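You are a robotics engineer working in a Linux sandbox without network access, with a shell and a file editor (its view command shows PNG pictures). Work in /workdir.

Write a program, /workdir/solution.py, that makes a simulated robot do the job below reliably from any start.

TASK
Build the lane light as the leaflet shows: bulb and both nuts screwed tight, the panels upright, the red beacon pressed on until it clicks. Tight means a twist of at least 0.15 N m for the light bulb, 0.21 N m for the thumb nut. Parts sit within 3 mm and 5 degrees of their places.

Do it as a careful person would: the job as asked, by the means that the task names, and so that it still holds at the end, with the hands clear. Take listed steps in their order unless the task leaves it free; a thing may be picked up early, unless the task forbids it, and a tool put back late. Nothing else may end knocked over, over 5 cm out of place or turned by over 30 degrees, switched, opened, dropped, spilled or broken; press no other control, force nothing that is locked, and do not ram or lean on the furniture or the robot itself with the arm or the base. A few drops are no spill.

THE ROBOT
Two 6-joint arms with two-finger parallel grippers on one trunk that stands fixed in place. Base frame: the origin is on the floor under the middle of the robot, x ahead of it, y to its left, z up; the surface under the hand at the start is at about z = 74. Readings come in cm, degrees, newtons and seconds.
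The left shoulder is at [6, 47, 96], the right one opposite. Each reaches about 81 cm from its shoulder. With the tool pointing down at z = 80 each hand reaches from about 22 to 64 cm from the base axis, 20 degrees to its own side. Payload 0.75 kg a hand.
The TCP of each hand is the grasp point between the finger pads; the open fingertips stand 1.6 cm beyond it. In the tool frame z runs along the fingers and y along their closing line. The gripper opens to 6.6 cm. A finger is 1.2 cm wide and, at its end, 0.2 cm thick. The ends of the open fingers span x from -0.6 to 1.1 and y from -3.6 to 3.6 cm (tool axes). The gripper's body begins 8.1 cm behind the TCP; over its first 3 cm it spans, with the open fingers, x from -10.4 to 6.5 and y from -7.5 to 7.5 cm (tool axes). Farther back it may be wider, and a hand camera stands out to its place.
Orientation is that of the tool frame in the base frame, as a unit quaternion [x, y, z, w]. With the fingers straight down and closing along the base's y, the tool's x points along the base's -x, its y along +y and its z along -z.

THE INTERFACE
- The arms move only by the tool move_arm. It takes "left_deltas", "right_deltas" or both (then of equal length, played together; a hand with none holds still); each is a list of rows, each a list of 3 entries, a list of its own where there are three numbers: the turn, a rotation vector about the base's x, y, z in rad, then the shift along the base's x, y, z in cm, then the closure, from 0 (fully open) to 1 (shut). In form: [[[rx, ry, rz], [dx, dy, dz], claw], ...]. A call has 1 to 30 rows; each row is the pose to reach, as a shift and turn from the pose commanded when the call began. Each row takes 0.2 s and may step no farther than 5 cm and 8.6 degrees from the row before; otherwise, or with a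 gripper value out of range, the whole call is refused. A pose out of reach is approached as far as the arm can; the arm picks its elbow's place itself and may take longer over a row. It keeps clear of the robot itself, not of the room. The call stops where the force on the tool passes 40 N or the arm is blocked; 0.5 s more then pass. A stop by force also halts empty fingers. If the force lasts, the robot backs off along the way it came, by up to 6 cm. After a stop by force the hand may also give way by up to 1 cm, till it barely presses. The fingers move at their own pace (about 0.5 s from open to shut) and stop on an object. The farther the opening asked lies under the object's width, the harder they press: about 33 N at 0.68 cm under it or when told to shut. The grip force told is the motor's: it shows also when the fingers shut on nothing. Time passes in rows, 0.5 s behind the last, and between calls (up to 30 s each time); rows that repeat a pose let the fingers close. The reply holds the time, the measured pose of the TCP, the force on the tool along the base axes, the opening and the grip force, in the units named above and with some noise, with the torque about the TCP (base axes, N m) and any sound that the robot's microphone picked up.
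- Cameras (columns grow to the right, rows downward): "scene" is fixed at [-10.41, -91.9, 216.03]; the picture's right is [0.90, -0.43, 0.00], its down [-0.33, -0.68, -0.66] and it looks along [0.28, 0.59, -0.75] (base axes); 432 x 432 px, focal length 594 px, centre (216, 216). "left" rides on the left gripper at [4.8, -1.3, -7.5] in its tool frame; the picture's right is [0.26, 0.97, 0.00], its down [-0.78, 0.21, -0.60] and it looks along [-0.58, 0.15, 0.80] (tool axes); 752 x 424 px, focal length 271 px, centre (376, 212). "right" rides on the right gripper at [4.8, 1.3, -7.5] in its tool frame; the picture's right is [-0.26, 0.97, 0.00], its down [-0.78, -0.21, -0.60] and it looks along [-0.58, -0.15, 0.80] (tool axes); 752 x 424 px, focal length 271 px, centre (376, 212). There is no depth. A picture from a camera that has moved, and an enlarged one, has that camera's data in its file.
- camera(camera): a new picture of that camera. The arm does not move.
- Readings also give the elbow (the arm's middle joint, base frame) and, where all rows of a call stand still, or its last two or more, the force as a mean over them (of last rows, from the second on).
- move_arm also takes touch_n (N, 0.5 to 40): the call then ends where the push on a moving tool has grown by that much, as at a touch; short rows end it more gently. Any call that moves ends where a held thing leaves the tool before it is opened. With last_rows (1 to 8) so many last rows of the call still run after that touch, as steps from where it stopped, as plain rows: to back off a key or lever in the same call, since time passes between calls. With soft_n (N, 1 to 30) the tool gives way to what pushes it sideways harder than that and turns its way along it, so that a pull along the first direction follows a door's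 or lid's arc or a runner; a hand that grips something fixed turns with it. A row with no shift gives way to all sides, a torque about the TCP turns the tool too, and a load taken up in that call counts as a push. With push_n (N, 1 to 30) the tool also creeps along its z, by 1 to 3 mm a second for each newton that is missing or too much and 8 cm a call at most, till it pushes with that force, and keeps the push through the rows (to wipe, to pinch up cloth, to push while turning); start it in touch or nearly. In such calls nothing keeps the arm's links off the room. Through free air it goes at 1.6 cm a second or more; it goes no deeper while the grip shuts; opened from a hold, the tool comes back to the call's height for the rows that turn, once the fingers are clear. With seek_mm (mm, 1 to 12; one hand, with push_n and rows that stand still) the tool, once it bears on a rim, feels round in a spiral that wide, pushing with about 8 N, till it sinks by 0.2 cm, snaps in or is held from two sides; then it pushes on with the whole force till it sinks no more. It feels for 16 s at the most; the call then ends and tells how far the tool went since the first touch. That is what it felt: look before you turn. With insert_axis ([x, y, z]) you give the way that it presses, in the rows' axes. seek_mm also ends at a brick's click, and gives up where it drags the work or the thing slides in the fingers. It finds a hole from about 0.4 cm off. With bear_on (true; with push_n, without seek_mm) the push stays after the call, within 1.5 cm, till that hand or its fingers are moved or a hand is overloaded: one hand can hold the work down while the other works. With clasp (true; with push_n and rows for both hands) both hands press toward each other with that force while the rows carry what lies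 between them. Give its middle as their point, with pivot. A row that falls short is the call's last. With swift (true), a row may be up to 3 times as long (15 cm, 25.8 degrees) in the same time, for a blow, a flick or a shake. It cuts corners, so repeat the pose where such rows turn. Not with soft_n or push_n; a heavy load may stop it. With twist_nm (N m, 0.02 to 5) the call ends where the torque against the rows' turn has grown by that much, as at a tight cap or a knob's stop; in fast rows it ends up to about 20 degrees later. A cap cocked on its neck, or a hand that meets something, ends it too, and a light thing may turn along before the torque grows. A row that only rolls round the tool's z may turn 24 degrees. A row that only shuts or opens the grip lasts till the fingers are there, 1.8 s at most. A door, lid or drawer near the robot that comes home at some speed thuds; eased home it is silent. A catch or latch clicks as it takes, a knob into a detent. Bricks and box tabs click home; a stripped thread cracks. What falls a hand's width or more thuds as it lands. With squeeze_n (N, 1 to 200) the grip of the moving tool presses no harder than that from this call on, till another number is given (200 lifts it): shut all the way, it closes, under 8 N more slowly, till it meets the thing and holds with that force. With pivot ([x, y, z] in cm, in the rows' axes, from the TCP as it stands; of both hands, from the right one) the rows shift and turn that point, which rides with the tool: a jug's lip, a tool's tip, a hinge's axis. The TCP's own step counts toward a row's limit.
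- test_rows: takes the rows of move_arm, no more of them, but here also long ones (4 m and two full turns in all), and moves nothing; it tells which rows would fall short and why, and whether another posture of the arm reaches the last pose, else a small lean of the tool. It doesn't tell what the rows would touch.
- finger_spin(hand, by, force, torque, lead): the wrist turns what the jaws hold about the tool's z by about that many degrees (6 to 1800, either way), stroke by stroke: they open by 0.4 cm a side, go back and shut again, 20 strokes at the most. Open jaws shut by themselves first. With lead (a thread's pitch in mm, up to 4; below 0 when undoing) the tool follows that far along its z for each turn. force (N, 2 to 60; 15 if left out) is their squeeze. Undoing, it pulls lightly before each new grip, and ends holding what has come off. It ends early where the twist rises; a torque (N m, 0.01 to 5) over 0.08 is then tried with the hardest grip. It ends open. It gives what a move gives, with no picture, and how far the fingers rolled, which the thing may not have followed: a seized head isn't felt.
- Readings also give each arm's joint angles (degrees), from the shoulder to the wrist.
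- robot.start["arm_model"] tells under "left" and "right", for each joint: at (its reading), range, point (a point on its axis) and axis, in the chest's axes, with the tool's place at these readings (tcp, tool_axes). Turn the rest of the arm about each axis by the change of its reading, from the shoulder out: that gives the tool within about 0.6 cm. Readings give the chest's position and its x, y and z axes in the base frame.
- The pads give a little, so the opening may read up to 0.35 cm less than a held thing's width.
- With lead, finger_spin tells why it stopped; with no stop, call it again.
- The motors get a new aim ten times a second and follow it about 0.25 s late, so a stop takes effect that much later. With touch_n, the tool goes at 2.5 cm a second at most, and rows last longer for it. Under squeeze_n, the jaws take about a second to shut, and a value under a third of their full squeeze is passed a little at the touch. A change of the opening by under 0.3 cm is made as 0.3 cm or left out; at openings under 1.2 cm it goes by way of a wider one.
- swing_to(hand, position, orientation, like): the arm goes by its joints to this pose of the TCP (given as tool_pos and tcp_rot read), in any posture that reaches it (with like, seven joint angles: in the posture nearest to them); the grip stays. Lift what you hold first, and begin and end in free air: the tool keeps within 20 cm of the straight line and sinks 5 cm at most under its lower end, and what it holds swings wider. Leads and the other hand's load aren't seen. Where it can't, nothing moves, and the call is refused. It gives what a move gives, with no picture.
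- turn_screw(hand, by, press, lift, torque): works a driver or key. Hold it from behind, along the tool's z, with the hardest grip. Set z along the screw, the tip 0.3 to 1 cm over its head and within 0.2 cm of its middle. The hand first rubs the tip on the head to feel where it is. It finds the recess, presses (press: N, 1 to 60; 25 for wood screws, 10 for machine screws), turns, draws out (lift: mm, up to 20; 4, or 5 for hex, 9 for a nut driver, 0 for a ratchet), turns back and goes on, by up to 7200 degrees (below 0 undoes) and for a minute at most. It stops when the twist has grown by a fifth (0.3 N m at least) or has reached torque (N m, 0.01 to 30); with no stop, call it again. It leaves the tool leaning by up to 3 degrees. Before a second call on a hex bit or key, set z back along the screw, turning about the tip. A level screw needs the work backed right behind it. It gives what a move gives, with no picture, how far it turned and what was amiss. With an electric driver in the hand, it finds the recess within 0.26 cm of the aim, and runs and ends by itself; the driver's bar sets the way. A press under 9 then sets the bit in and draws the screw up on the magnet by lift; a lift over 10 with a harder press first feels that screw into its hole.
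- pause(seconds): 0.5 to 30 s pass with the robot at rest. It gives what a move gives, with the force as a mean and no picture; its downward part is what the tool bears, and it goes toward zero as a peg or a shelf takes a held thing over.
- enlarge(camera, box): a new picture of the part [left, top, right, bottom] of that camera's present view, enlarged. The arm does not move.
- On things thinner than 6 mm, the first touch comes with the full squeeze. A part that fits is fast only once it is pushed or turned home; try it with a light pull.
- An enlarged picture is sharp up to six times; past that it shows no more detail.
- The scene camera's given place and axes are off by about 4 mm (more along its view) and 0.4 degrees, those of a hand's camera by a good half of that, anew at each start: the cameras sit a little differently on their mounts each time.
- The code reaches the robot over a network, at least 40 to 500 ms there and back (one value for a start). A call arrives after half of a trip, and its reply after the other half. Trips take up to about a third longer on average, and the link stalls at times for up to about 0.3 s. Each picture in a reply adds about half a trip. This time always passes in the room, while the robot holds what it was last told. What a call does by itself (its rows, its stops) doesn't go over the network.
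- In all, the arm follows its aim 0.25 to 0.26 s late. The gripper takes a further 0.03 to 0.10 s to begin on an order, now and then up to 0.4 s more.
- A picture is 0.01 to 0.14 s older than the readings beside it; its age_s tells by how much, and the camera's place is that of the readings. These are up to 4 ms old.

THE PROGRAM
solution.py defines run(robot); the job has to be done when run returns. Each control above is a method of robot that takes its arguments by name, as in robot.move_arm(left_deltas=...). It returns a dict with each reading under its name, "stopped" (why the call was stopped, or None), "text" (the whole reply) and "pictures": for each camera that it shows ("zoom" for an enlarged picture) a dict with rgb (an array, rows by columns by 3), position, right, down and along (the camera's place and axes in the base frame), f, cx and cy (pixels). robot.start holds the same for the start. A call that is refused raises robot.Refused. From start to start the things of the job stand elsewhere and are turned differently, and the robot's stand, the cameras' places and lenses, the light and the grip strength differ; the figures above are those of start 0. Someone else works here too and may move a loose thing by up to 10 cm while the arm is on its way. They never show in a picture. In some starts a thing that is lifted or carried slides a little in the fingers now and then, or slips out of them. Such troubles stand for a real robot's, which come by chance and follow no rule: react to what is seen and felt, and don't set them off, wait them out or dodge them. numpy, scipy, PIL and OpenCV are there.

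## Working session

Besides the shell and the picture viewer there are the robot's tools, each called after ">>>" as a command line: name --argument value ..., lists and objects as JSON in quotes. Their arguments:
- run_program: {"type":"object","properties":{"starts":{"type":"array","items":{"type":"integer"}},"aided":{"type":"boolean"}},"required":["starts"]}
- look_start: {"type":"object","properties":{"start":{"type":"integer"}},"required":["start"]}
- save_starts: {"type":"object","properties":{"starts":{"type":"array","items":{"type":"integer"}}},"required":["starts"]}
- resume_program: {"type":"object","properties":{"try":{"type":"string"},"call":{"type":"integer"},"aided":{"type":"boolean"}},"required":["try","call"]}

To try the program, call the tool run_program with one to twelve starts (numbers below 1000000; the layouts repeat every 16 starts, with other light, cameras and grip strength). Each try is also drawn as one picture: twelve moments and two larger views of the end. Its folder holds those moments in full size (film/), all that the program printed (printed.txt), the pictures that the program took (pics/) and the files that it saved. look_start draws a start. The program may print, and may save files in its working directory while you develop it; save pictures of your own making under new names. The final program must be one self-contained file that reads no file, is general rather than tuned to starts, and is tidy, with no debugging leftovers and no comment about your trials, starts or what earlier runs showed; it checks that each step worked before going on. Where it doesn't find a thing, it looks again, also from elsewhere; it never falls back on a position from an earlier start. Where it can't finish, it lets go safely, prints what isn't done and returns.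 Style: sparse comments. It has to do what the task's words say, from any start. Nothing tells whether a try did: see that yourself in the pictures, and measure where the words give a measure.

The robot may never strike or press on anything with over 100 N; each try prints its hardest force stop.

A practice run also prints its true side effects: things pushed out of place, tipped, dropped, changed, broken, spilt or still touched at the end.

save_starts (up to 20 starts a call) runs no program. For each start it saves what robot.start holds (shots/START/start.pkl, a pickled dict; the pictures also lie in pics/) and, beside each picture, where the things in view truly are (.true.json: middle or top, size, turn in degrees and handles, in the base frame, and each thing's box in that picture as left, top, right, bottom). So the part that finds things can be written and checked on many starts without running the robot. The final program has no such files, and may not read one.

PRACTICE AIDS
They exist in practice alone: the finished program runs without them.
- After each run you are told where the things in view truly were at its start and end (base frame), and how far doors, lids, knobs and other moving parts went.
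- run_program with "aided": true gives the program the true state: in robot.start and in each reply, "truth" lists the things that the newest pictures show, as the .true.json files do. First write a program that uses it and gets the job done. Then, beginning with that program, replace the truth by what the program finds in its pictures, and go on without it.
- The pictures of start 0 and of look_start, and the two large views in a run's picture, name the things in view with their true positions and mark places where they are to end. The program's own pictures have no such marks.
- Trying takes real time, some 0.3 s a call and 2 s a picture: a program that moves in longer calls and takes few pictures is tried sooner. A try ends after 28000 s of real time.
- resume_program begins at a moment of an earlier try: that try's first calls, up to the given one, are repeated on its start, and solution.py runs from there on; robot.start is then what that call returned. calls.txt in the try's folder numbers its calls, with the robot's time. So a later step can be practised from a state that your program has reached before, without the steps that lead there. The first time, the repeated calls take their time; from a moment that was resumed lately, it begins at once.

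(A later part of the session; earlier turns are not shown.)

```bash
cd /workdir && cat src/h_sight.py src/f_belief.py
```

```text
from g_arm import *


# ---------------------------------------------------------------- sight

BENCH = np.array([[15.0, -58.0], [82.0, 62.0]])
FINEST = 27  # pixels per cm


def guesses(picture, camera, kind, rest, place, doubt, others):
    """The four poses, resting so and within `doubt` of a place, at which a part's edges match best."""
    eye, tries = camera[:3, 3], []
    small = picture.shrunk(picture.f / norm(place - eye) * kind.shape.radius / 36)
    for yaw in np.arange(0, 360 if abs(rest[2, 2]) < 0.9 else kind.period or 1, 10 if kind.shape.radius > 8 else 15):
        T = flat(0, 0, yaw) @ rest
        anchor = apply(T, kind.anchor)
        along = lambda ray: shifted(T, eye + ray * (anchor[2] - eye[2]) / ray[2] - anchor)
        for score, offset in slide(small, kind.shape, inv(camera) @ along(place - eye), others, doubt * small.f / norm(place - eye), 1):
            tries.append((score, along(camera[:3, :3] @ small.ray(small.pixel(apply(inv(camera), place)) + offset))))
    return [T for _, T in sorted(tries, key=lambda t: -t[0])[:4]]


class Sight:
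    """The cameras, and what is known of the arms and the things."""

    def __init__(self, robot):
        self.robot, self.belief = robot, Belief()
        self.arms = [Arm(robot, self.belief, name) for name in ("left", "right")]
        self.scene = Eye(self.belief, "scene", robot.start["pictures"]["scene"])
        kinds = [LAMP, RACK, HOLDER, ROOF, BEACON, BULB, NUT, NUT, *PANELS, LEAFLET]
        self.things = [Thing(self.belief, kind) for kind in kinds]
        self.lamp, self.rack, self.holder, self.roof, self.beacon, self.bulb = self.things[:6]
        self.nuts, self.panels, self.leaflet = self.things[6:8], self.things[8:12], self.things[12]
        self.cup = Seat(self.holder, pose(UP * (0.3 + GLOBE)), 1.7, 0, [-UP * GLOBE], within(0.1, 0.3, 1.5, 9))
        self.parked, self.bench = set(), BENCH

    @property
    def brink(self):
        """The x of the table's near edge."""
        return self.lamp.pose[0, 3] - APRON

    def shoot(self, eye, points=None, pad=1.5):
        """A picture, enlarged round the given points; None if they are out of view."""
        box, size = None, eye.plain.size
        if points is not None:
            P = apply(inv(eye.pose), points)
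            uv, pad = eye.plain.pixel(P), pad * eye.plain.f / max(P[:, 2].min(), 3)
            lo, hi = np.maximum(uv.min(0) - pad, 0), np.minimum(uv.max(0) + pad, size)
            if (hi - lo < 2.2 * pad).any() and not eye.plain.within(uv).any():
                return None
            part = max(((hi - lo) / size).max(), 1 / 6, eye.plain.f / (FINEST * max(P[:, 2].mean(), 3)))
            corner = np.clip((lo + hi - part * size) / 2, 0, size * (1 - part))
            box = np.r_[corner, corner + part * size].tolist() if part < 0.8 else None
        if box:
            return Picture(self.robot.enlarge(camera=eye.name, box=box)["pictures"]["zoom"], eye.gains)
        return Picture(self.robot.camera(camera=eye.name)["pictures"][eye.name], eye.gains)

    def blockers(self, eye, thing):
        bodies = [(t.kind.shape, t.pose) for t in self.things if t.known and t is not thing]
        for arm in self.arms:
            bodies += [(finger_hulls(arm.gap, grow=0.1), arm.pose)] if arm is eye.arm else arm.bodies()
        return [(shape, inv(eye.pose) @ T) for shape, T in bodies]

    def expected(self, eye, picture, body, shape):
        T, J = relative(eye, body)
        middle = apply(T, shape.middle)
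        far = norm(middle)
        S = J @ self.belief.P @ J.T + spread(0.012 + 0.0002 * far, 0.08)
        S[:3, :3] += np.outer(middle, middle) * (0.002 + 0.3 * far / (picture.f * shape.radius)) ** 2
        if shape.glossy and body.parent is eye.arm is not None:  # seen edge-on
            S += twice(T[:3, :3]) @ spread([1.5, 0, 1.5], [0, 15, 0]) @ twice(T[:3, :3].T)
        return T, J, S

    def match(self, eye, picture, body, shape, others):
        """Fits a body's edges within what the filter allows, without changing the filter."""
        T, _, S = self.expected(eye, picture, body, shape)
        return locate(picture, shape, T, S, others)

    def learn(self, eye, picture, body, shape, found):
        T, J, S = self.expected(eye, picture, body, shape)
        doubt = max(0.82 - found.share, 0) * (body is self.lamp)
        self.belief.update(J, S + spread(0.8 * doubt, 4 * doubt), between(T, found.T), found.info)

    def measure(self, eye, picture, thing):
        if picture is None:
            return Fit(None)
        shape, others = thing.kind.shape, self.blockers(eye, thing)
        found = self.match(eye, picture, thing, shape, others)
        if found.share < 0.8 and found.shown > (25 if thing.carried else 40):
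            trusted = self.belief.P.copy()
            if thing is self.lamp or thing.fitted:
                self.belief.P *= 9
            else:
                thing.loosen(thing.give(4))
            wider = self.match(eye, picture, thing, shape, others)
            if wider.good and wider.count > 1.15 * found.count and wider.share > 0.7:
                found = wider
            else:
                self.belief.P = trusted
        if found.good:
            self.learn(eye, picture, thing, shape, found)
        return found

    def look(self, eye, things, points=None, pad=1.5):
        """Measures these things, in this order, in a new picture."""
        picture = self.shoot(eye, points, pad)
        return [self.measure(eye, picture, thing) for thing in things]

    def outline(self, thing):
        return apply(thing.pose, thing.kind.shape.corners)

    def calibrate(self, arm):
        """Finds how the hand's camera sits, from the fingertips."""
        for gap in (0.6, 3.0):
            arm.grip(gap)
            picture = self.shoot(arm.eye, apply(arm.pose, [(0, -2, 1.6), (0, 2, 1.6), (0, 0, -1)]), 1.0)
            fingers = finger_hulls(arm.gap, DARK)
            found = self.match(arm.eye, picture, arm, fingers, ())
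            if found.good:
                self.learn(arm.eye, picture, arm, fingers, found)

    def spots(self, eye, picture, thing, kind, near):
        """Places on the table, the likeliest first, where a patch of the kind's paint and size stands out."""
        hidden = np.zeros(picture.size[::-1], np.uint8)
        for shape, T in self.blockers(eye, thing):
            for middle, half in zip(shape.middles, shape.halves) if not shape.hulls else ():
                P = apply(T, middle + half * np.array(list(itertools.product((-1, 1), repeat=3))))
                if P[:, 2].min() > 3:
                    cv2.fillConvexPoly(hidden, cv2.convexHull(picture.pixel(P).astype(np.int32)), 1)
        axes = [np.arange(lo, hi, np.clip(kind.size / 3, 0.6, 1.5)) for lo, hi in BENCH.T]
        places = np.stack(np.meshgrid(*axes, apply(kind.resting(0, 0, 0), kind.anchor)[2]), -1).reshape(-1, 3)
        P = apply(inv(eye.pose), places)
        keep = picture.within(picture.pixel(P)) & (P[:, 2] > 5)
        places, P, angle = places[keep], P[keep], np.arange(12)[:, None] * np.pi / 6
        if not len(P):
            return []
        e1 = unit(np.cross(P, [0, 1, 0]))
        ring = kind.size * (np.cos(angle) * e1[:, None] + np.sin(angle) * np.cross(unit(P), e1)[:, None])
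        uvs = [picture.pixel(P[:, None] + k * ring) for k in (np.resize([0.7, 0.45], 12)[:, None], 1.4)]
        inner, outer = (picture.colour(uv) for uv in uvs)
        cells = [np.clip(uv.astype(int), 0, picture.size - 1) for uv in uvs]
        seen = picture.within(uvs[0]) & (hidden[cells[0][..., 1], cells[0][..., 0]] == 0)
        inside = painted(inner, kind.paint)
        if kind.paint == WHITE:
            seen &= painted(outer, WHITE) | ~inside
            votes = np.where(inside, np.clip(np.log((inner.sum(-1) + 9) / (outer.sum(-1) + 9)) / 0.2, -1, 1), -1)
        else:
            votes = 1.0 * inside - 0.6 * painted(outer, kind.paint) * (hidden[cells[1][..., 1], cells[1][..., 0]] == 0)
        score, found = (votes * seen).sum(1) / np.maximum(seen.sum(1), 8), []
        if near is not None:
            score *= np.where(norm(places - near, axis=1) < 15, 1, 0.6)
        while score.max() > (0.1 if kind is FULL_RACK else 0.22) and len(found) < 4:
            found.append(places[score.argmax()])
            score[norm(places - found[-1], axis=1) < 1.5 + 1.2 * kind.size] = 0
        return found

    def find(self, eye, picture, thing, near=None):
        """Searches a picture for a thing on the table. One that was lost `near` a place may lie any way up, or be propped up."""
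        kind, thing.known = FULL_RACK if thing is self.rack else thing.kind, False
        shape, best, rests = kind.shape, None, [(rest, on_table(0.8, 7)) for rest in kind.rests]
        for turn in range(0, 360, 60) if kind is ROOF else ():
            rests.append((pose(UP * 1.6, rot_z(turn) @ rot_y(12) @ rot_z(-turn)), spread(0.8, 7)))
        for place in self.spots(eye, picture, thing, kind, near):
            doubt = 1.0 + 0.6 * kind.size
            close = self.shoot(eye, place[None], norm(shape.corners - kind.anchor, axis=1).max() + doubt / 2)
            camera, others = eye.pose, self.blockers(eye, thing)
            for n, (rest, play) in enumerate(rests[:1] if near is None else rests):
                for T in guesses(close, camera, kind, rest, place, doubt, others):
                    thing.put(None, T, play)
                    found = self.match(eye, close, thing, shape, others)
                    whole, T = len(Edges(close, shape, found.T).points), camera @ found.T
                    merit = found.share * min(1, found.shown / (0.6 * whole + 1)) ** 0.5 - 0.03 * (n > 0) - 0.07 * (n >= len(kind.rests))
                    if found.good and merit > (best[0] if best else 0.62) and coated(close, kind, found.T, others) > 1.35 - merit:
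                        best = merit, kind.settled(T) if n < len(kind.rests) else T, play, close
                        if merit > 0.88:
                            break
            if best and best[0] > 0.72:
                break
        if best:
            _, T, play, close = best
            thing.put(None, T, play)
            thing.known = True
            found = self.match(eye, close, thing, shape, self.blockers(eye, thing))
            thing.loosen(spread([20, 20, 0.15 * (thing is self.lamp)], [0, 0, 20]))
            self.learn(eye, close, thing, shape, found)
        return bool(best)
from e_kin import *


# ---------------------------------------------------------------- belief

class Belief:
    """An extended Kalman filter over the errors of all poses, cameras and joint readings."""

    def __init__(self):
        self.P, self.members = np.zeros((0, 0)), []

    def enrol(self, member, covariance):
        n = len(self.P)
        self.P = np.pad(self.P, (0, len(covariance)))
        self.P[n:, n:] = covariance
        self.members.append(member)
        return slice(n, len(self.P))

    def update(self, J, S, offset, info):
        PJ = self.P @ J.T
        step = PJ @ np.linalg.solve(S, offset)
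        self.P -= PJ @ np.linalg.solve(np.eye(6) + info @ S, info) @ PJ.T
        self.P = (self.P + self.P.T) / 2
        for member in self.members:
            member.absorb(step[member.slot])


class Body:
    """An uncertain pose, in the base frame or in that of a parent."""

    def __init__(self, belief, parent=None, T=pose(), covariance=np.zeros((6, 6))):
        self.belief, self.parent, self.T = belief, parent, T
        self.slot = belief.enrol(self, covariance)

    def absorb(self, step):
        self.T = nudged(self.T, step)

    def put(self, parent, T, covariance):
        self.parent, self.T, P = parent, T, self.belief.P
        P[self.slot] = 0
        P[:, self.slot] = 0
        P[self.slot, self.slot] = covariance

    def loosen(self, covariance):
        self.belief.P[self.slot, self.slot] += covariance

    @property
    def pose(self):
        return self.parent.pose @ self.T if self.parent else self.T

    def jacobian(self):
        above = self.parent.pose if self.parent else pose()
        J = np.zeros((6, len(self.belief.P)))
        J[:, self.slot] = twice(above[:3, :3])
        return J + lever(above[:3, :3] @ self.T[:3, 3]) @ self.parent.jacobian() if self.parent else J


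def relative(a, b):
    """Pose of b in the frame of a, and its Jacobian for the filter."""
    A, B = a.pose, b.pose
    return inv(A) @ B, twice(A[:3, :3].T) @ (b.jacobian() - lever(B[:3, 3] - A[:3, 3]) @ a.jacobian())


def on_table(shift, yaw):
    return spread([shift, shift, 0.02], [0.15, 0.15, yaw])


class Thing(Body):
    def __init__(self, belief, kind):
        super().__init__(belief)
        self.kind, self.known, self.threaded, self.fitted = kind, False, False, False

    def absorb(self, step):
        spin = self.T[:3, 2] * (self.T[:3, 2] @ step[3:]) * (self.kind.period == 0)
        super().absorb(step - np.r_[0, 0, 0, spin])

    def lay(self, T, shift=0.5, yaw=5.0):
        self.put(None, T, on_table(shift, yaw))
        self.known = True

    @property
    def carried(self):
        return getattr(self.parent, "held", None) is self

    @property
    def fallen(self):
        return self.parent is None and abs(lean_of(self.T) - lean_of(self.kind.rests[0])) > 12

    def give(self, amount):
        """The covariance of the ways in which it can have moved, where it is."""
        if self.parent is None and self.kind not in PANELS:
            return on_table(0.3 * amount, 2.5 * amount)
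        if not self.carried:
            return spread(0.1 * amount, amount)
        covariance, arm = spread(np.array([0.15, 0.02, 0.15]) * amount, np.array([0.4, 2.5, 0.4]) * amount), self.T[:3, 3] - TIP + UP * self.kind.depth
        covariance[3:, 3:] += np.outer(self.T[:3, 2], self.T[:3, 2]) * rad(1.5 * amount * (self.kind not in PANELS)) ** 2
        return lever(arm) @ covariance @ lever(arm).T


class Eye(Body):
    def __init__(self, belief, name, data, arm=None):
        self.name, self.arm, self.gains = name, arm, balance(data["rgb"])
        self.plain = Picture(data, self.gains)
        self.mount = inv(arm.pose) @ self.plain.told if arm else self.plain.told
        super().__init__(belief, arm, self.mount, spread(0.22, 0.22) if arm else spread(0.6, 0.4))
```

```bash
cd /workdir && cat src/i_plan.py
```

```text
from h_sight import *


# ---------------------------------------------------------------- planning

STAND = Shape([slab(18, 70, 0, 83, NOTHING), slab(90, 20, 0, 200, NOTHING, x=50, y=-86)])
ROOM = Shape([slab(70, 150, 0, TABLE, NOTHING, x=70 - APRON), slab(90, 20, 0, 200, NOTHING, y=86)])  # about the lamp
DETOUR = 50  # the price of a relay that only brings a part nearer


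@functools.lru_cache(None)
def grasps(kind):
    """Tool poses in the part's frame, and what each costs."""
    offsets = np.array([0, -0.3, 0.3, -0.65, 0.65]) * kind.shape.halves[0, 0] if kind in PANELS else [0.0]
    turns = range(0, 180, 15) if kind is ROOF else [0]
    tilts, skews = (range(-126, 127, 9), (0, -20, 20, -40, 40)) if kind is BULB else (range(-kind.steepest, kind.steepest + 1, 6), [0])
    options = list(itertools.product(tilts, turns, offsets, skews))
    return (np.array([grasp(kind, *option) for option in options]),
            np.array([0.15 * abs(offset) + 0.05 * abs(skew) for _, _, offset, skew in options]))


def grasp(kind, tilt, turn=0, offset=0, skew=0):
    pad = [TIP[0] * min(1, 0.3 + abs(tilt) / 15), 0, TIP[2] - kind.depth]
    return pose((offset, 0, kind.grip), rot_z(turn) @ rot_y(-tilt) @ DOWN @ rot_z(skew)) @ inv(pose(pad))


def opening(kind):
    return 6.0 if kind is BULB else min(JAWS, kind.width + 2.2)


def eased(arm, tool):
    """The tool pose, leant just so far that the arm reaches it."""
    axis = unit(np.cross(arm.chain.shoulder - tool[:3, 3], tool[:3, 2]))
    leant = (turned(tool, rad(angle) * axis, tool[:3, 3]) for angle in range(0, 30, 2))
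    return next((T for T in leant if arm.chain.solve(T)[1] > 0), tool)


def backed(arm, tool, height, drawn=1.0):
    """The tool pose raised, and drawn back along the fingers."""
    return eased(arm, shifted(tool, height * (UP - drawn * (tool[:3, 2] - tool[2, 2] * UP))))


def facing(arm, place, point, pitch):
    """The tool pose that puts the hand's camera at a place, seeing a point `pitch` degrees off the fingers' line."""
    d = np.array(point) - place
    R = rot_z(deg(np.arctan2(d[1], d[0]))) @ rot_y(pitch - deg(np.arctan2(norm(d[:2]), -d[2]))) @ DOWN
    return pose(place - R @ arm.eye.mount[:3, 3], R)


def crowding(arm, tool, gap, obstacles, margin=0.6):
    """A cost that grows as the arm comes near things."""
    *links, fingers = arm.bodies(arm.chain.solve(tool)[0], gap)
    body = clearance(solids(links), obstacles)
    if body < margin:
        return np.inf
    tips = clearance(solids([fingers]), obstacles, 1.0)
    return np.inf if tips < margin - 0.58 else 1.5 / (body + 0.1) + 0.3 / (max(tips, 0) + 0.2)


def headroom(arm, tool, obstacles, drawn):
    """The arm's least gap to things on its way up from a tool pose."""
    return min(clearance(solids(arm.chain.links(arm.chain.solve(backed(arm, tool, h, drawn))[0])[:2]), obstacles, 1.5) for h in (2.5, 5.5))


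def apart(kind, first, second):
    """Whether both hands can hold a part at once with these grasps."""
    gap = lambda shapes: clearance(*(solids([(shape, g) for shape in shapes]) for g in (first, second)), 1.5)
    return first[:3, 2] @ second[:3, 2] < 0.6 and gap([HAND]) > 1.2 and all(
        gap([HAND, finger_boxes(width)]) > (1.2 if kind in PANELS else 0.3) for width in (kind.width, opening(kind)))


class Site:
    """A seat at which one arm is to take or leave a part, with the grasps that it can use there."""

    def __init__(self, planner, arm, thing, seat, ignore=(), holds=None, rolls=(0,)):
        kind = thing.kind
        self.arm, self.kind, self.seat, self.T = arm, kind, seat, seat.at(seat.rest)
        self.grasps, self.prices = grasps(kind) if holds is None else (np.array(holds), np.zeros(len(holds)))
        self.margin = 0.6 if holds is None else 0.1
        turns = list(itertools.product(range(0, 360, kind.period or 15), rolls))
        self.turns = np.array([turned(pose(R=rot_z(a)), [rad(roll), 0, 0], UP * kind.grip) for a, roll in turns])
        self.obstacles = planner.obstacles(arm, (thing, *ignore), False)
        self.neighbours = [(t.kind.shape, t.pose) for t in planner.panels if t.known and t is not thing and not t.fitted]
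        tools, self.checked = self.T @ self.turns @ self.grasps[:, None], {}
        self.costs = 0.5 * (deg(np.arccos(np.clip(-tools[..., 2, 2], -1, 1))) / 30) ** 2 + 0.8 * np.abs(turns)[:, 1]
        for height in (0, max(seat.mouth - seat.rest + 1.5, 3.5)):
            q, room = arm.chain.solve(tools + pose(UP * height) - pose())
            strain = 4 / np.maximum(room, 1) + 0.2 * (q[..., [3, 5]] ** 2).sum(-1) / 1e4
            self.costs += np.where(room > 10 * self.margin - 2, strain, np.inf)
        for tool in arm.failures if holds is None else ():
            self.costs += 3 * (norm((tools - tool)[..., :3, :] * [1, 1, 1, 0.15], axis=(2, 3)) < 0.45)
        self.bounds = self.costs.min(1)

    def crowding(self, tool, margin):
        """The cost of the things round the arm; none but the part may be between the pads."""
        pads = solids([(Shape([slab(0.7, opening(self.kind) / 2, -1, TIP[2], FINGER, TIP[0])]), tool)])
        gap = clearance(pads, solids(self.neighbours), 0.8) if self.neighbours else 0.8
        if gap < 0.2 or self.kind in PANELS and clearance(solids([(finger_boxes(0), tool)]), self.obstacles, 0) < margin - 0.8:
            return np.inf
        return crowding(self.arm, tool, opening(self.kind), self.obstacles, margin) + 8 * (0.8 - gap)

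    def best(self, g):
        """Cost and symmetric turn of the best way to use grasp g."""
        if g not in self.checked:
            best = np.inf, None
            for s in np.argsort(self.costs[g]):
                if self.costs[g, s] < best[0]:
                    tool = self.T @ self.turns[s] @ self.grasps[g]
                    cost = self.costs[g, s] + self.crowding(tool, self.margin)
                    if cost < best[0] and headroom(self.arm, tool, self.obstacles, 0) > self.margin:
                        best = cost, self.turns[s]
            self.checked[g] = best
        return self.checked[g]

    def usable(self):
        options = [(self.best(g)[0] + self.prices[g], g) for g in np.nonzero(np.isfinite(self.bounds))[0]]
        return [(cost, self.best(g)[1] @ self.grasps[g]) for cost, g in sorted(options) if np.isfinite(cost)]


class Carry:
    """One arm taking a part with a grasp to a seat, or to a meeting with the other hand. It comes from above, or along `way`."""

    def __init__(self, arm, cost=np.inf, grasp=None, seat=None, meeting=None, way=None):
        self.arm, self.cost, self.grasp, self.seat, self.meeting, self.way = arm, cost, grasp, seat, meeting, way


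def cheapest(starts, ends):
    best = Carry(None)
    for a, b in zip(starts, ends):
        bounds = a.prices + a.bounds + b.bounds
        for g in np.argsort(bounds):
            if bounds[g] + 1.2 >= best.cost:
                break
            if np.isfinite(b.best(g)[0]) and a.prices[g] + a.best(g)[0] + b.best(g)[0] < best.cost:
                best = Carry(a.arm, a.prices[g] + a.best(g)[0] + b.best(g)[0], a.best(g)[1] @ a.grasps[g], b.seat)
    return best


def price(chain):
    return sum(carry.cost + 1.5 for carry in chain)


class Planner(Sight):
    def other(self, arm):
        return self.arms[arm is self.arms[0]]

    def obstacles(self, arm, ignore=(), with_arm=True):
        bodies = [(STAND, pose()), (ROOM, pose(self.lamp.pose[:3, 3] * [1, 1, 0] * self.lamp.known))]
        bodies += [(t.kind.shape, t.pose) for t in self.things if t.known and t not in ignore]
        return solids(bodies + (self.other(arm).bodies() if with_arm else []))

    def lane(self, arm, tool, thing):
        """How far the hand draws back along its fingers, on the freest way to and from a thing."""
        obstacles = self.obstacles(arm, [thing], False)
        return max((1.0, 0.5, 0.0), key=lambda drawn: headroom(arm, tool, obstacles, drawn))

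    def route(self, arm, goal):
        """Joint readings on a free way to the goal."""
        obstacles, start = self.obstacles(arm, [arm.held]), arm.q
        bend = arm.bend((start + goal) / 2)

        def room(q):
            bodies = arm.bodies(q + bend)
            if arm.held:
                bodies.append((arm.held.kind.shape, bodies[0][1] @ arm.held.T))
            return clearance(solids(bodies), obstacles), bodies[0][1][:3, 3]

        def free(path, wanted, slope):
            for a, b in zip(path, path[1:]):
                n = int((np.abs(b - a) * [1, 1, 1, 0.4, 0.4, 0.3]).max() / 2) + 2
                for share in np.random.default_rng(0).permutation(np.linspace(0, 1, n)):
                    gap, place = room(a + (b - a) * share)
                    if gap < min(wanted, *(g - 0.3 + slope * norm(place - p) for g, p in ends)) or place[0] < 14:
                        return False
            return True

        def away(q, height, drawn=0):
            T = arm.chain.forward(q)
            lifted, spare = arm.chain.solve(shifted(T, height * (UP - drawn * (UP + T[:3, 2]))))
            return lifted if spare > 0 else q + height * np.array([0, -1, 0, 0, 0.5, 0])

        ends, rng = [room(start), room(goal)], np.random.default_rng(1)
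        exits = [(0, 0), *itertools.product((5, 10, 16, 24), (0, 1))]
        for margins in (3.0, 0.15), (1.8, 0.06), (1.0, 0.0):
            for a, b in sorted(itertools.product(exits, repeat=2), key=np.sum):
                path = [start, away(start, *a), away(goal, *b), goal]
                if free(path, *margins):
                    return path[1:]
            for _ in range(150):
                a, b = (away(q, rng.uniform(0, 20), rng.uniform(0, 1.5)) for q in (start, goal))
                via = away((start + goal) / 2, 15) + rng.normal(0, [15, 12, 15, 15, 15, 15])
                if arm.chain.solve(arm.chain.forward(via))[1] > 0 and free([start, a, via, b, goal], *margins):
                    return [a, via, b, goal]
        raise Trouble("no free way for the arm")

    def lookout(self, arm, point, places, pitch):
        """Of these camera places, the reachable one at which the arm hides least from the scene camera."""
        camera, obstacles, options = self.scene.pose, self.obstacles(arm, [arm.held], False), []
        table = np.array([(x, y, TABLE + 3) for x in range(25, 70, 4) for y in range(-42, 50, 4)], float)
        weights = 1 + 8 * (norm(table - point, axis=1) < 16)
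        for place in places:
            tool = facing(arm, np.array(place, float), point, pitch)
            q, room = arm.chain.solve(tool)
            if room > 8 and clearance(solids(arm.bodies(q, JAWS)), obstacles) > 3.5:
                hidden = cast([(s, inv(camera) @ T) for s, T in arm.bodies(q)], unit(apply(inv(camera), table)))[2] >= 0
                options.append((weights @ hidden + 0.5 * abs(norm(place - np.array(point)) - 45), tool))
        return min(options, key=lambda option: option[0])[1] if options else None

    def post(self, arm, points, busy, liked):
        """A tool pose from which this hand's camera sees the points diagonally, clear of the busy bodies."""
        middle, options = points.mean(0), []
        obstacles = [np.vstack(pair) for pair in zip(self.obstacles(arm, (), False), solids(busy))]
        for bearing, far, rise in itertools.product(range(75, 170, 10), (26, 32, 40, 50), (22, 32, 45)):
            place = middle + rot_z(arm.side * bearing) @ rot_y(-rise) @ [far, 0, 0]
            tool = facing(arm, place, middle, 26)
            q, room = arm.chain.solve(tool)
            if room > 8 and tool[0, 3] > 16 and clearance(solids(arm.bodies(q, JAWS)), obstacles, 5) > 4.5:
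                depth = cast([(shape, shifted(T, -place)) for shape, T in busy], unit(points - place))[0]
                hidden = (depth < norm(points - place, axis=1) - 1).mean()
                options.append((6 * hidden + (bearing - liked) ** 2 / 600 + far / 12 + rise / 30, tool))
        return min(options, key=lambda option: option[0])[1] if options else None

    def free_spots(self, thing, towards, reserved=(), movable=()):
        """Empty seats on the known part of the table, nearest first to some points, each with the movable things in its way."""
        kind, (lo, hi), spots = thing.kind, self.bench, []
        fixed = [(t.kind.shape, t.pose) for t in self.things if t.known and t is not thing and t not in movable]
        fixed, step = solids([*fixed, *reserved]), 3.0 if kind is BULB else 2.0
        for x, y in itertools.product(np.arange(lo[0], hi[0], step), np.arange(lo[1], hi[1], step)):
            far = sum(max(norm([x, y] - p[:2]), 45) ** 4 for p in towards) ** 0.25
            spots += [(far, x, y, yaw) for yaw in range(0, 360 if kind is BULB else kind.period or 1, 30)]
        for _, x, y, yaw in sorted(spots):
            T = kind.resting(x, y, yaw)
            body, edge = solids([(kind.shape, T)]), apply(T, kind.shape.corners)[:, 0].min()
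            if edge > lo[0] - (3 if kind is ROOF else 0) and clearance(body, fixed) > (1.2 if kind is ROOF else 2.5):
                yield Seat(None, T), [t for t in movable if clearance(body, solids([(t.kind.shape, t.pose)])) < 1.2]

    def sites(self, thing, seat, ignore=(), rolls=(0,)):
        return [Site(self, arm, thing, seat, ignore, None, rolls) for arm in self.arms]

    def meeting(self, giver, first, second):
        """A pose of a part in the air at which the two hands can hold it with these grasps."""
        taker, middle = self.other(giver), (first + second)[:3, 3] / 2
        R = Rotation.align_vectors([[0, giver.side, 0]], [unit((second - first)[:3, 2])])[0].as_matrix()
        poses = np.array([pose((x, y, 104), rot_z(yaw) @ rot_y(roll) @ R) @ pose(-middle) for x, y, yaw, roll in
                          itertools.product((30, 36, 42), (-6, 0, 6), (-20, 0, 20), range(0, 360, 10))])
        (q1, room1), (q2, room2), (_, room3) = giver.chain.solve(poses @ first), *(taker.chain.solve(poses @ second @ pose(-UP * b)) for b in (0, 6))
        room = np.min([room1, room2, room3], axis=0)
        costs = np.abs(np.c_[q1[:, [3, 5]], q2[:, [3, 5]]]).sum(1) - np.minimum(room, 40) + 300 * (poses @ (first + second))[:, 2, 2]
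        for n in np.argsort(costs):
            if room[n] > 10 and clearance(solids(giver.bodies(q1[n])[1:4]), solids(taker.bodies(q2[n]))) > 3 and all(
                    clearance(solids(arm.bodies(q[n])), self.obstacles(arm, [giver.held], False)) > 3 for arm, q in ((giver, q1), (taker, q2))):
                return poses[n]

    def handover(self, thing, starts, ends):
        """Two carries that pass a panel from hand to hand."""
        pairs = [(c1 + c2, a.arm, g1, turn @ g2) for a, b in zip(starts, ends[::-1])
                 for (c1, g1), (c2, g2) in itertools.product(a.usable(), b.usable()) for turn in b.turns]
        for cost, giver, g1, g2 in sorted(pairs, key=lambda pair: pair[0]):
            meeting = self.meeting(giver, g1, g2) if apart(thing.kind, g1, g2) else None
            if meeting is not None:
                return [Carry(giver, cost + 6, g1, meeting=meeting), Carry(self.other(giver), 0, g2, ends[0].seat, way=UP)]
        return [Carry(None)]

    def pinch(self, thing):
        """A carry that only gets a ball out of a tight place: with the very fingertips, at the end of an arm's reach."""
        best, centre = Carry(None), thing.pose[:3, 3]
        tips = [(x, y, TIP[2]) for x in (-0.15, 0.9) for y in (-0.5 * opening(BULB), 0.5 * opening(BULB))]
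        for arm, bearing, roll in itertools.product(self.arms, range(0, 360, 10), range(0, 360, 10)):
            obstacles = self.obstacles(arm, [thing], False)
            tools = np.array([pose(centre, rot_z(bearing) @ rot_y(tilt) @ rot_z(roll) @ DOWN) for tilt in range(50)]) @ pose(0.1 * UP - TIP)
            for tool in tools[arm.chain.solve(tools)[1] > 0][:6:2]:
                if apply(tool, tips)[:, 2].min() > TABLE + 0.05 and abs(tool[:3, 1] @ thing.pose[:3, 2]) < 0.6:
                    gap = min(clearance(solids(arm.chain.links(arm.chain.solve(tool)[0])), obstacles, 1.5), headroom(arm, tool, obstacles, 0))
                    cost = 2 / max(gap, 1e-3) + 2 * abs(tool[2, 1]) + sum(norm(tool - failed) < 0.4 for failed in arm.failures)
                    if gap > 0.25 and cost < best.cost:
                        best = Carry(arm, cost, inv(thing.pose) @ tool)
        return [best]

    def plan(self, thing, seat, reserved=None):
        """The cheapest chain of carries to a seat, and the small parts in its way. With reserved space, a relay is forced."""
        first = self.sites(thing, Seat(None, thing.pose), (), range(-9, 10, 3) if thing.kind in PANELS else (0,))
        if thing is self.bulb and not any(site.usable() for site in first):
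            return self.pinch(thing), []
        last = self.sites(thing, seat)
        targets = [(last, [])]
        if thing is self.bulb and self.holder.known and thing.parent is not self.holder:
            stage = self.sites(thing, self.cup)
            targets.append((stage, [cheapest(stage, last)]))
        best = [Carry(None)] if reserved else min(([cheapest(first, target)] + rest for target, rest in targets), key=price)
        if thing.kind in PANELS:
            return (best if price(best) < 22 else min(best, self.handover(thing, first, last), key=price)), []
        options = [(price(best), best, [])]
        if price(best) > (9 if len(targets) == 1 else 13):
            shoulders = [min((arm.chain.shoulder for arm in self.arms), key=lambda s: norm(s - T[:3, 3])) for T in (thing.pose, seat.at())]
            movable = [t for t in (*self.nuts, self.beacon) if t.known and not t.parent] if thing is self.roof else []
            for tried, (spot, in_way) in enumerate(self.free_spots(thing, shoulders, reserved or (), movable)):
                score = min(option[0] for option in options)
                if tried > (400 if score > DETOUR else 60):
                    break
                middle = self.sites(thing, spot, in_way)
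                onward = min(([cheapest(middle, target)] + rest for target, rest in targets), key=price)
                beyond = min(price(onward), DETOUR + tried / 10) + 1 + 5 * len(in_way)
                if beyond + 3 < score:
                    carry = cheapest(first, middle)
                    options.append((price([carry]) + beyond, [carry] + onward * int(np.isfinite(price(onward))), in_way))
        return min(options, key=lambda option: option[0])[1:]
```

```bash
cd /workdir && cat src/g_arm.py src/j_scout.py; cat tools/t1.py tools/t2.py tools/lg.sh tools/mk.sh
```

```text
from f_belief import *


# ---------------------------------------------------------------- arms

FRICTION = np.array([0.10, 0.10, 0.10, 0.11, 0.18, 0.10])
SAG = np.array([0.0, 0.146, 0.17, 0.6, 0.0, 0.0])
OFFSETS = np.array([0.6, 0.6, 1.1, 1.7, 1.1, 1.8])
FLEX = np.array([0.0, 0.1, 0.3, 0.3, 0.3, 0.0])
PLAY = np.array([0.12, 0.08, 0.10, 0.20, 0.15, 0.20])
SUBSETS = np.array(list(itertools.product((0.0, 1.0), repeat=6)))


class Trouble(Exception):
    """A step that did not work and may be tried again."""


class Arm:
    """One arm. Its true pose is its reading plus joint offsets, flex and play, which the filter learns."""

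    def __init__(self, robot, belief, name):
        start = robot.start
        self.robot, self.belief, self.name = robot, belief, name
        self.side = 1 if name == "left" else -1
        self.chain = Chain(start["arm_model"][name], np.array(start["chest position"]))
        self.errors, self.claw, self.held, self.heard = np.zeros(18), 0.0, None, ""
        self.slot = belief.enrol(self, np.diag(np.r_[OFFSETS, FLEX, PLAY] ** 2))
        self.q, self.failures = None, []
        self.note(start)
        self.command = self.holding(self.q)
        self.eye = Eye(belief, name, start["pictures"][name], self)

    def absorb(self, step):
        self.errors = self.errors + step
        self.pose = self.chain.forward(self.q + self.bend(self.q))

    def bend(self, q):
        return self.errors[:6] + self.errors[6:12] * self.chain.weight(q) + self.errors[12:]

    def jacobian(self):
        J, joints = np.zeros((6, len(self.belief.P))), self.chain.jacobian(self.q, self.pose[:3, 3])
        J[:, self.slot] = np.hstack([joints, joints * self.chain.weight(self.q), joints])
        return J

    def note(self, reply):
        self.gap, self.force = reply[self.name + "_finger_gap"], np.array(reply[self.name + "_ft_force"])
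        self.torque = np.array(reply[self.name + "_wrist_torque"])
        q = np.array(reply[self.name + "_joint angles"])[JOINTS]
        place = self.chain.forward(q)[:3, 3]
        J = self.chain.jacobian(q, place)[:3]
        self.sense(q + J.T @ np.linalg.solve(J @ J.T + 0.7 * np.eye(3), reply[self.name + "_tool_pos"] - place))

    def sense(self, q):
        if self.q is not None:
            moved = np.abs(q - self.q)
            self.forget(np.exp(-moved / 25 - moved.max() / 60))
        self.q = q
        self.absorb(0)

    def forget(self, kept, size=PLAY):
        """Lets the play of the joints take new values."""
        play, P = np.arange(self.slot.stop - 6, self.slot.stop), self.belief.P
        P[play] *= kept[:, None]
        P[:, play] *= kept
        P[play, play] += (1 - kept ** 2) * size ** 2
        self.errors[12:] *= kept

    def aim(self, T):
        """Joint readings that bring the true tool to T."""
        q = self.chain.solve(T)[0]
        return q - self.bend(q - self.errors[:6])

    def bodies(self, q=None, gap=None):
        links = self.chain.links(self.q + self.bend(self.q) if q is None else q)
        return links + [(finger_boxes(self.gap if gap is None else gap), links[0][1])]

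    def holding(self, q):
        """The joint command that just bears the arm's weight at q."""
        return q - SAG * self.chain.weight(q)

    def friction(self, q):
        return FRICTION + 0.1 * np.abs(self.chain.weight(q))

    @property
    def slack(self):
        return self.command - self.holding(self.q)

    def paced(self, commands):
        """The joint commands, with more of them put in where a row would step too far."""
        rows = [self.command]
        for command in commands:
            move = between(self.chain.forward(rows[-1]), self.chain.forward(command))
            n = int(max(norm(move[:3]) / 4.6, deg(norm(move[3:])) / 8))
            rows += list(np.linspace(rows[-1], command, 2 + n + (n > 0))[1:])
        return rows[1:]

    def send(self, commands, **options):
        """Goes through these joint commands. Returns why it was stopped, if it was."""
        commands = self.paced(commands)
        for i in range(0, len(commands), 30):
            rows = [between(self.chain.forward(self.command), self.chain.forward(c)) for c in commands[i:i + 30]]
            rows = [[d[3:].tolist(), d[:3].tolist(), float(self.claw)] for d in rows]
            reply = self.robot.move_arm(**{self.name + "_deltas": rows}, **options)
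            self.note(reply)
            self.heard += "".join(line for line in reply["text"].splitlines() if line.startswith("heard"))
            self.command = self.q if reply["stopped"] else commands[i:i + 30][-1]
            if self.held and self.gap < 0.4 * self.held.kind.width:
                thing, self.held = self.held, None
                thing.put(None, thing.pose, on_table(3, 30))
                thing.known = False
                raise Trouble(f"the {thing.kind.name} slipped out of the fingers")
            if reply["stopped"]:
                return reply["stopped"]
        return ""

    def follow(self, path, step=3.0, touching=False, ease=1.0, **options):
        """Goes through joint readings, leading each joint by its friction."""
        rows, q, slack = [], self.q, self.slack
        for goal in path:
            band = self.friction(goal)
            lead = np.where(np.abs(goal - q) > 0.02, np.sign(goal - q) * band, np.clip(slack, -band, band))
            lead = np.where(lead * slack < 0, slack + ease * (lead - slack), lead)
            move = between(self.chain.forward(q), self.chain.forward(goal))
            n = int(max(norm(move[:3]) / step, deg(norm(move[3:])) / 5.5, np.abs(goal - q).max() / 5)) + 1
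            rows += [(q + (goal - q) * k / n, slack + (lead - slack) * min(1, k / 2 + (n < 2))) for k in range(1, n + 1)]
            q, slack = goal, lead
        before = self.q if len(rows) <= 30 else rows[-30][0]
        stopped = self.send([self.holding(q) + lead for q, lead in rows], **options)
        if not touching:
            if stopped:
                raise Trouble(f"the {self.name} hand met something")
            sliding = (np.sign(lead) * (self.q - before) > 0.15) & (np.abs(lead) >= band)
            self.command = self.command + np.where(sliding, 0.4 * (lead - self.slack), 0)
            self.command = self.holding(self.q) + np.clip(self.slack, -1.1 * band, 1.1 * band)
        return stopped

    def straight(self, goal, step=1.5, **options):
        start, shift = self.pose, between(self.pose, goal)
        n = int(max(norm(shift[:3]) / step, deg(norm(shift[3:])) / 5)) + 1
        return self.follow([self.aim(nudged(start, shift * k / n)) for k in range(1, n + 1)], **options)

    def edge(self, goal, point, tolerance, **options):
        """One small move of a point of the tool toward its goal, which reverses as few joints as it can."""
        now = self.pose @ pose(point)
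        error = between(now, goal @ pose(point)) / tolerance
        J = self.chain.jacobian(self.q, now[:3, 3]) / tolerance[:, None]
        Js = J * SUBSETS[:, None]
        moves = np.linalg.solve(Js.transpose(0, 2, 1) @ Js + 0.02 * np.eye(6), (error @ Js)[..., None])[..., 0]
        scatter = SUBSETS * (0.02 + 0.2 * np.abs(np.sign(moves) * self.friction(self.q) - self.slack))
        cost = ((moves @ J.T - error) ** 2).sum(1) + ((scatter * norm(J, axis=0)) ** 2).sum(1)
        cost[0] = np.inf
        self.follow([self.q + moves[cost.argmin()]], **options)

    def settle(self, goal, point, tolerance, tries=10):
        """Brings a point of the tool, and the tool's turn, within tolerance."""
        for _ in range(tries):
            if np.abs(between(self.pose @ pose(point), goal @ pose(point)) / tolerance).max() < 1:
                return
            self.edge(goal, point, tolerance, ease=0.85)

    def shake(self, strength):
        """Jiggles the joints about their command, less and less, so that friction lets go."""
        amplitude = strength * (self.friction(self.q) + [0.3, 0.0, 0.15, 0.5, 0.5, 0.5])
        phases = np.arange(10)[:, None] * np.pi * np.array([0.5, 1, 1, 1, 0.5, 1]) + [0, 0, np.pi, 0, np.pi / 2, 0]
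        self.send([*(self.command + amplitude * np.cos(phases) * np.linspace(1.2, 0.5, 10)[:, None]), self.command])

    def relax(self):
        self.send([self.holding(self.q)] * 2)

    def grip(self, gap, squeeze=200):
        """Opens the fingers to this gap, or with 0 shuts them with at most this force."""
        self.claw = float(np.clip(1 - gap / JAWS, 0, 1))
        self.send([self.command] * 3, squeeze_n=squeeze)
from i_plan import *


# ---------------------------------------------------------------- getting about and finding things

class Scout(Planner):
    def travel(self, arm, tool):
        arm.follow(self.route(arm, arm.aim(eased(arm, tool))))

    def park(self, arm):
        """Takes a hand to its own side, from where its camera watches the lamp."""
        if arm not in self.parked:
            point = raised(self.lamp.pose, 10)[:3, 3] if self.lamp.known else np.array([46.0, 6.0, 80.0])
            places = [(x, arm.side * y, z) for x in (18, 26, 34, 42) for y in (40, 46, 52) for z in (104, 111, 118)]
            arm.claw = arm.claw if arm.held else 0.0
            self.travel(arm, self.lookout(arm, point, places, 26))
            self.parked.add(arm)

    def engage(self, arm):
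        self.park(self.other(arm))
        self.parked.discard(arm)

    def attend(self, arm, tools, points, bearing=135):
        """Posts the other hand where it sees the points while this one works at these tool poses."""
        busy = arm.bodies() + [body for tool in tools for body in arm.bodies(arm.aim(tool))]
        tool = self.post(self.other(arm), points, busy, bearing)
        if tool is not None:
            self.parked.discard(self.other(arm))
            self.travel(self.other(arm), tool)
            self.look(self.other(arm).eye, [self.lamp], self.outline(self.lamp))

    def scan(self, eye, missing, near):
        picture = self.shoot(eye)
        if eye.arm and self.lamp.known:
            self.measure(eye, picture, self.lamp)
        for thing in list(missing):
            if (self.lamp.known or thing is self.lamp) and self.find(eye, picture, thing, near):
                missing.remove(thing)
                for part, slot in zip(self.panels, SLOTS) if thing is self.rack else ():
                    part.put(thing, slot, spread([0.4, 0.08, 0.05], [2.0, 0.3, 0.8]))
                    part.known = True
        return not missing

    def search(self, things, near=None):
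        """Finds things on the table: from the scene camera, then with the hands' cameras from place after place."""
        missing = list(things)
        for thing in missing:
            thing.known = False
        if self.scan(self.scene, missing, near):
            return
        points = [(x, y) for y in (-24, 30, 0) for x in (35, 58)]
        if near is not None:
            points = [near[:2]] + sorted(points, key=lambda p: norm(p - near[:2]))
        for x, y in points:
            arm, point = self.arms[int(y < 0)], np.array([x, y, TABLE])
            places = [(min(x, 50) - back, y + arm.side * out, z) for back in (3, 10) for out in (0, 10, 20) for z in (108, 115)]
            tool = self.lookout(arm, point, places, 14)
            if tool is not None:
                self.engage(arm)
                self.travel(arm, tool)
                if self.scan(arm.eye, missing, near) or self.scan(self.scene, missing, near):
                    return
        raise Trouble("did not find the " + ", ".join(thing.kind.name for thing in missing))

    def find_leaflet(self, views):
        """Finds where behind the lamp a bright sheet best fits these (eye, picture) pairs."""
        grid = np.array(list(itertools.product(np.arange(14, 30, 0.6), range(-18, 19), np.arange(-16, 17, 1.5))))
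        grid[:, :2] += self.lamp.pose[:2, 3]
        rim = [(0, y, 0) for y in range(-20, 21, 2)] + [(0, y, z) for y in (-21, 21) for z in range(1, 29, 3)]
        inward = np.array([(0, 0, 1) if z == 0 else (0, -np.sign(y), 0) for _, y, z in rim])
        turns, score = Rotation.from_euler("z", grid[:, 2:], degrees=True).as_matrix(), 0
        for eye, picture in views:
            rims = [apply(LEAFLET.rests[0], rim + step * inward) @ turns.transpose(0, 2, 1) for step in (0.6, -0.6)]
            inner, outer = (picture.pixel(apply(inv(eye.pose), P + np.c_[grid[:, :2], 0 * grid[:, 0] + TABLE][:, None])) for P in rims)
            a, b = (picture.colour(uv).min(-1) + 10 for uv in (inner, outer))
            score += (np.clip(np.log(a / b) / 0.15, -1, 1) * picture.within(outer) * (a < 2 * b)).sum(1)
        self.leaflet.lay(LEAFLET.resting(*grid[score.argmax()]))

    def survey(self):
        for arm in self.arms:
            self.calibrate(arm)
            self.park(arm)
        self.search(self.things[:8])
        places = np.array([thing.pose[:2, 3] for thing in self.things[:8]])
        self.bench = np.array([self.brink + 2, places[:, 1].min() - 1]), places.max(0) + [2, 0]
        self.parked.clear()
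        for arm in self.arms:
            self.park(arm)
            self.look(arm.eye, [self.lamp, self.roof, self.holder])
            self.look(arm.eye, [self.lamp], self.outline(self.lamp))
        self.find_leaflet([(eye, self.shoot(eye)) for eye in (self.scene, *(arm.eye for arm in self.arms))])
class Claws:
    def __init__(s,v): s.v=list(v)
    def __float__(s): return s.v.pop(0) if len(s.v)>1 else s.v[0]
PENDING={};_send2=Arm.send
def send2(self,commands,**k):
    if self.held in PENDING and len(commands)>6:
        t=self.held;n=PENDING.pop(t);LOG('DROP',t.kind.name,n)
        commands=(self.paced(commands)+[commands[-1]]*9)[:n+3];self.claw=Claws([1.]*n+[1-(t.kind.width+1.2)/JAWS])
        _send(self,commands);self.claw=1.;_send(self,[self.command]*5)
    return _send2(self,commands,**k)
Arm.send=send2
def body(robot):
    j=Job(robot);j.survey();rng=np.random.default_rng(int(abs(robot.start['left_tool_pos'][0])*1000))
    for t in j.panels: PENDING[t]=int(rng.integers(1,7))
    for kind in PANELS:
        if not j.persist(7,j.fit_next,kind,None): SAY('GAVE UP');break
    j.persist(3,j.finish)
run=traced(body)
def body(robot):
    j=Job(robot);j.survey();rng=np.random.default_rng(int(abs(robot.start['left_tool_pos'][0])*1000))
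    for thing in j.nuts[0],j.beacon,j.nuts[1]:
        seat=j.seats[thing.kind][0] if thing is not j.beacon else Seat(j.lamp,pose(UP*ROOF_TOP),1.8,.2)
        def tumble():
            if not thing.known: j.relocate(thing)
            if thing.fallen: return
            if not thing.carried: j.pick(thing,cheapest(*[j.sites(thing,Seat(None,thing.pose))]*2))
            arm=thing.parent;c=apply(thing.pose,thing.kind.shape.middle)
            for a in np.linspace(100,20,300):
                T=turned(arm.pose,rot_z(rng.uniform(0,360))[:,0]*rad(a),c)
                if arm.chain.solve(T)[1]>8 and clearance(solids(arm.bodies(arm.chain.solve(T)[0],6)),j.obstacles(arm,[thing]))>1.2: break
            j.travel(arm,T);LOG('TUMBLE',a)
            arm.held=None;thing.put(None,thing.pose,on_table(3,30));thing.known=False;arm.grip(opening(thing.kind));arm.send([arm.command]*10)
            raise Trouble('dropped')
        def rescue():
            if not thing.known: j.relocate(thing)
            SAY(TRUE(thing))
            arm=j.fetch(thing,seat);j.look(j.scene,[thing],j.outline(thing));SAY('HELD',TRUE(thing));j.put_aside(arm)
        if j.persist(4,tumble): j.persist(4,rescue)
    j.persist(3,j.finish)
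run=traced(body)
#!/bin/bash
# lg.sh run start from to [grep -v pattern]
awk -v a=$3 -v b=$4 '{n=substr($1,2,length($1)-2)+0; if(n>=a && n<=b) print}' /workdir/runs/$1_start$2/log.txt | grep -v -E "${5:-zzzz}" | sed -E 's/ +/ /g; s/\[ /[/g; s/ [0-9.]+s$//' | cut -c1-${C:-170}
#!/bin/bash
cd /workdir; python3 tools/build.py src/[a-z]_*.py tools/dev.py $1 && python3 -m py_compile solution.py
```

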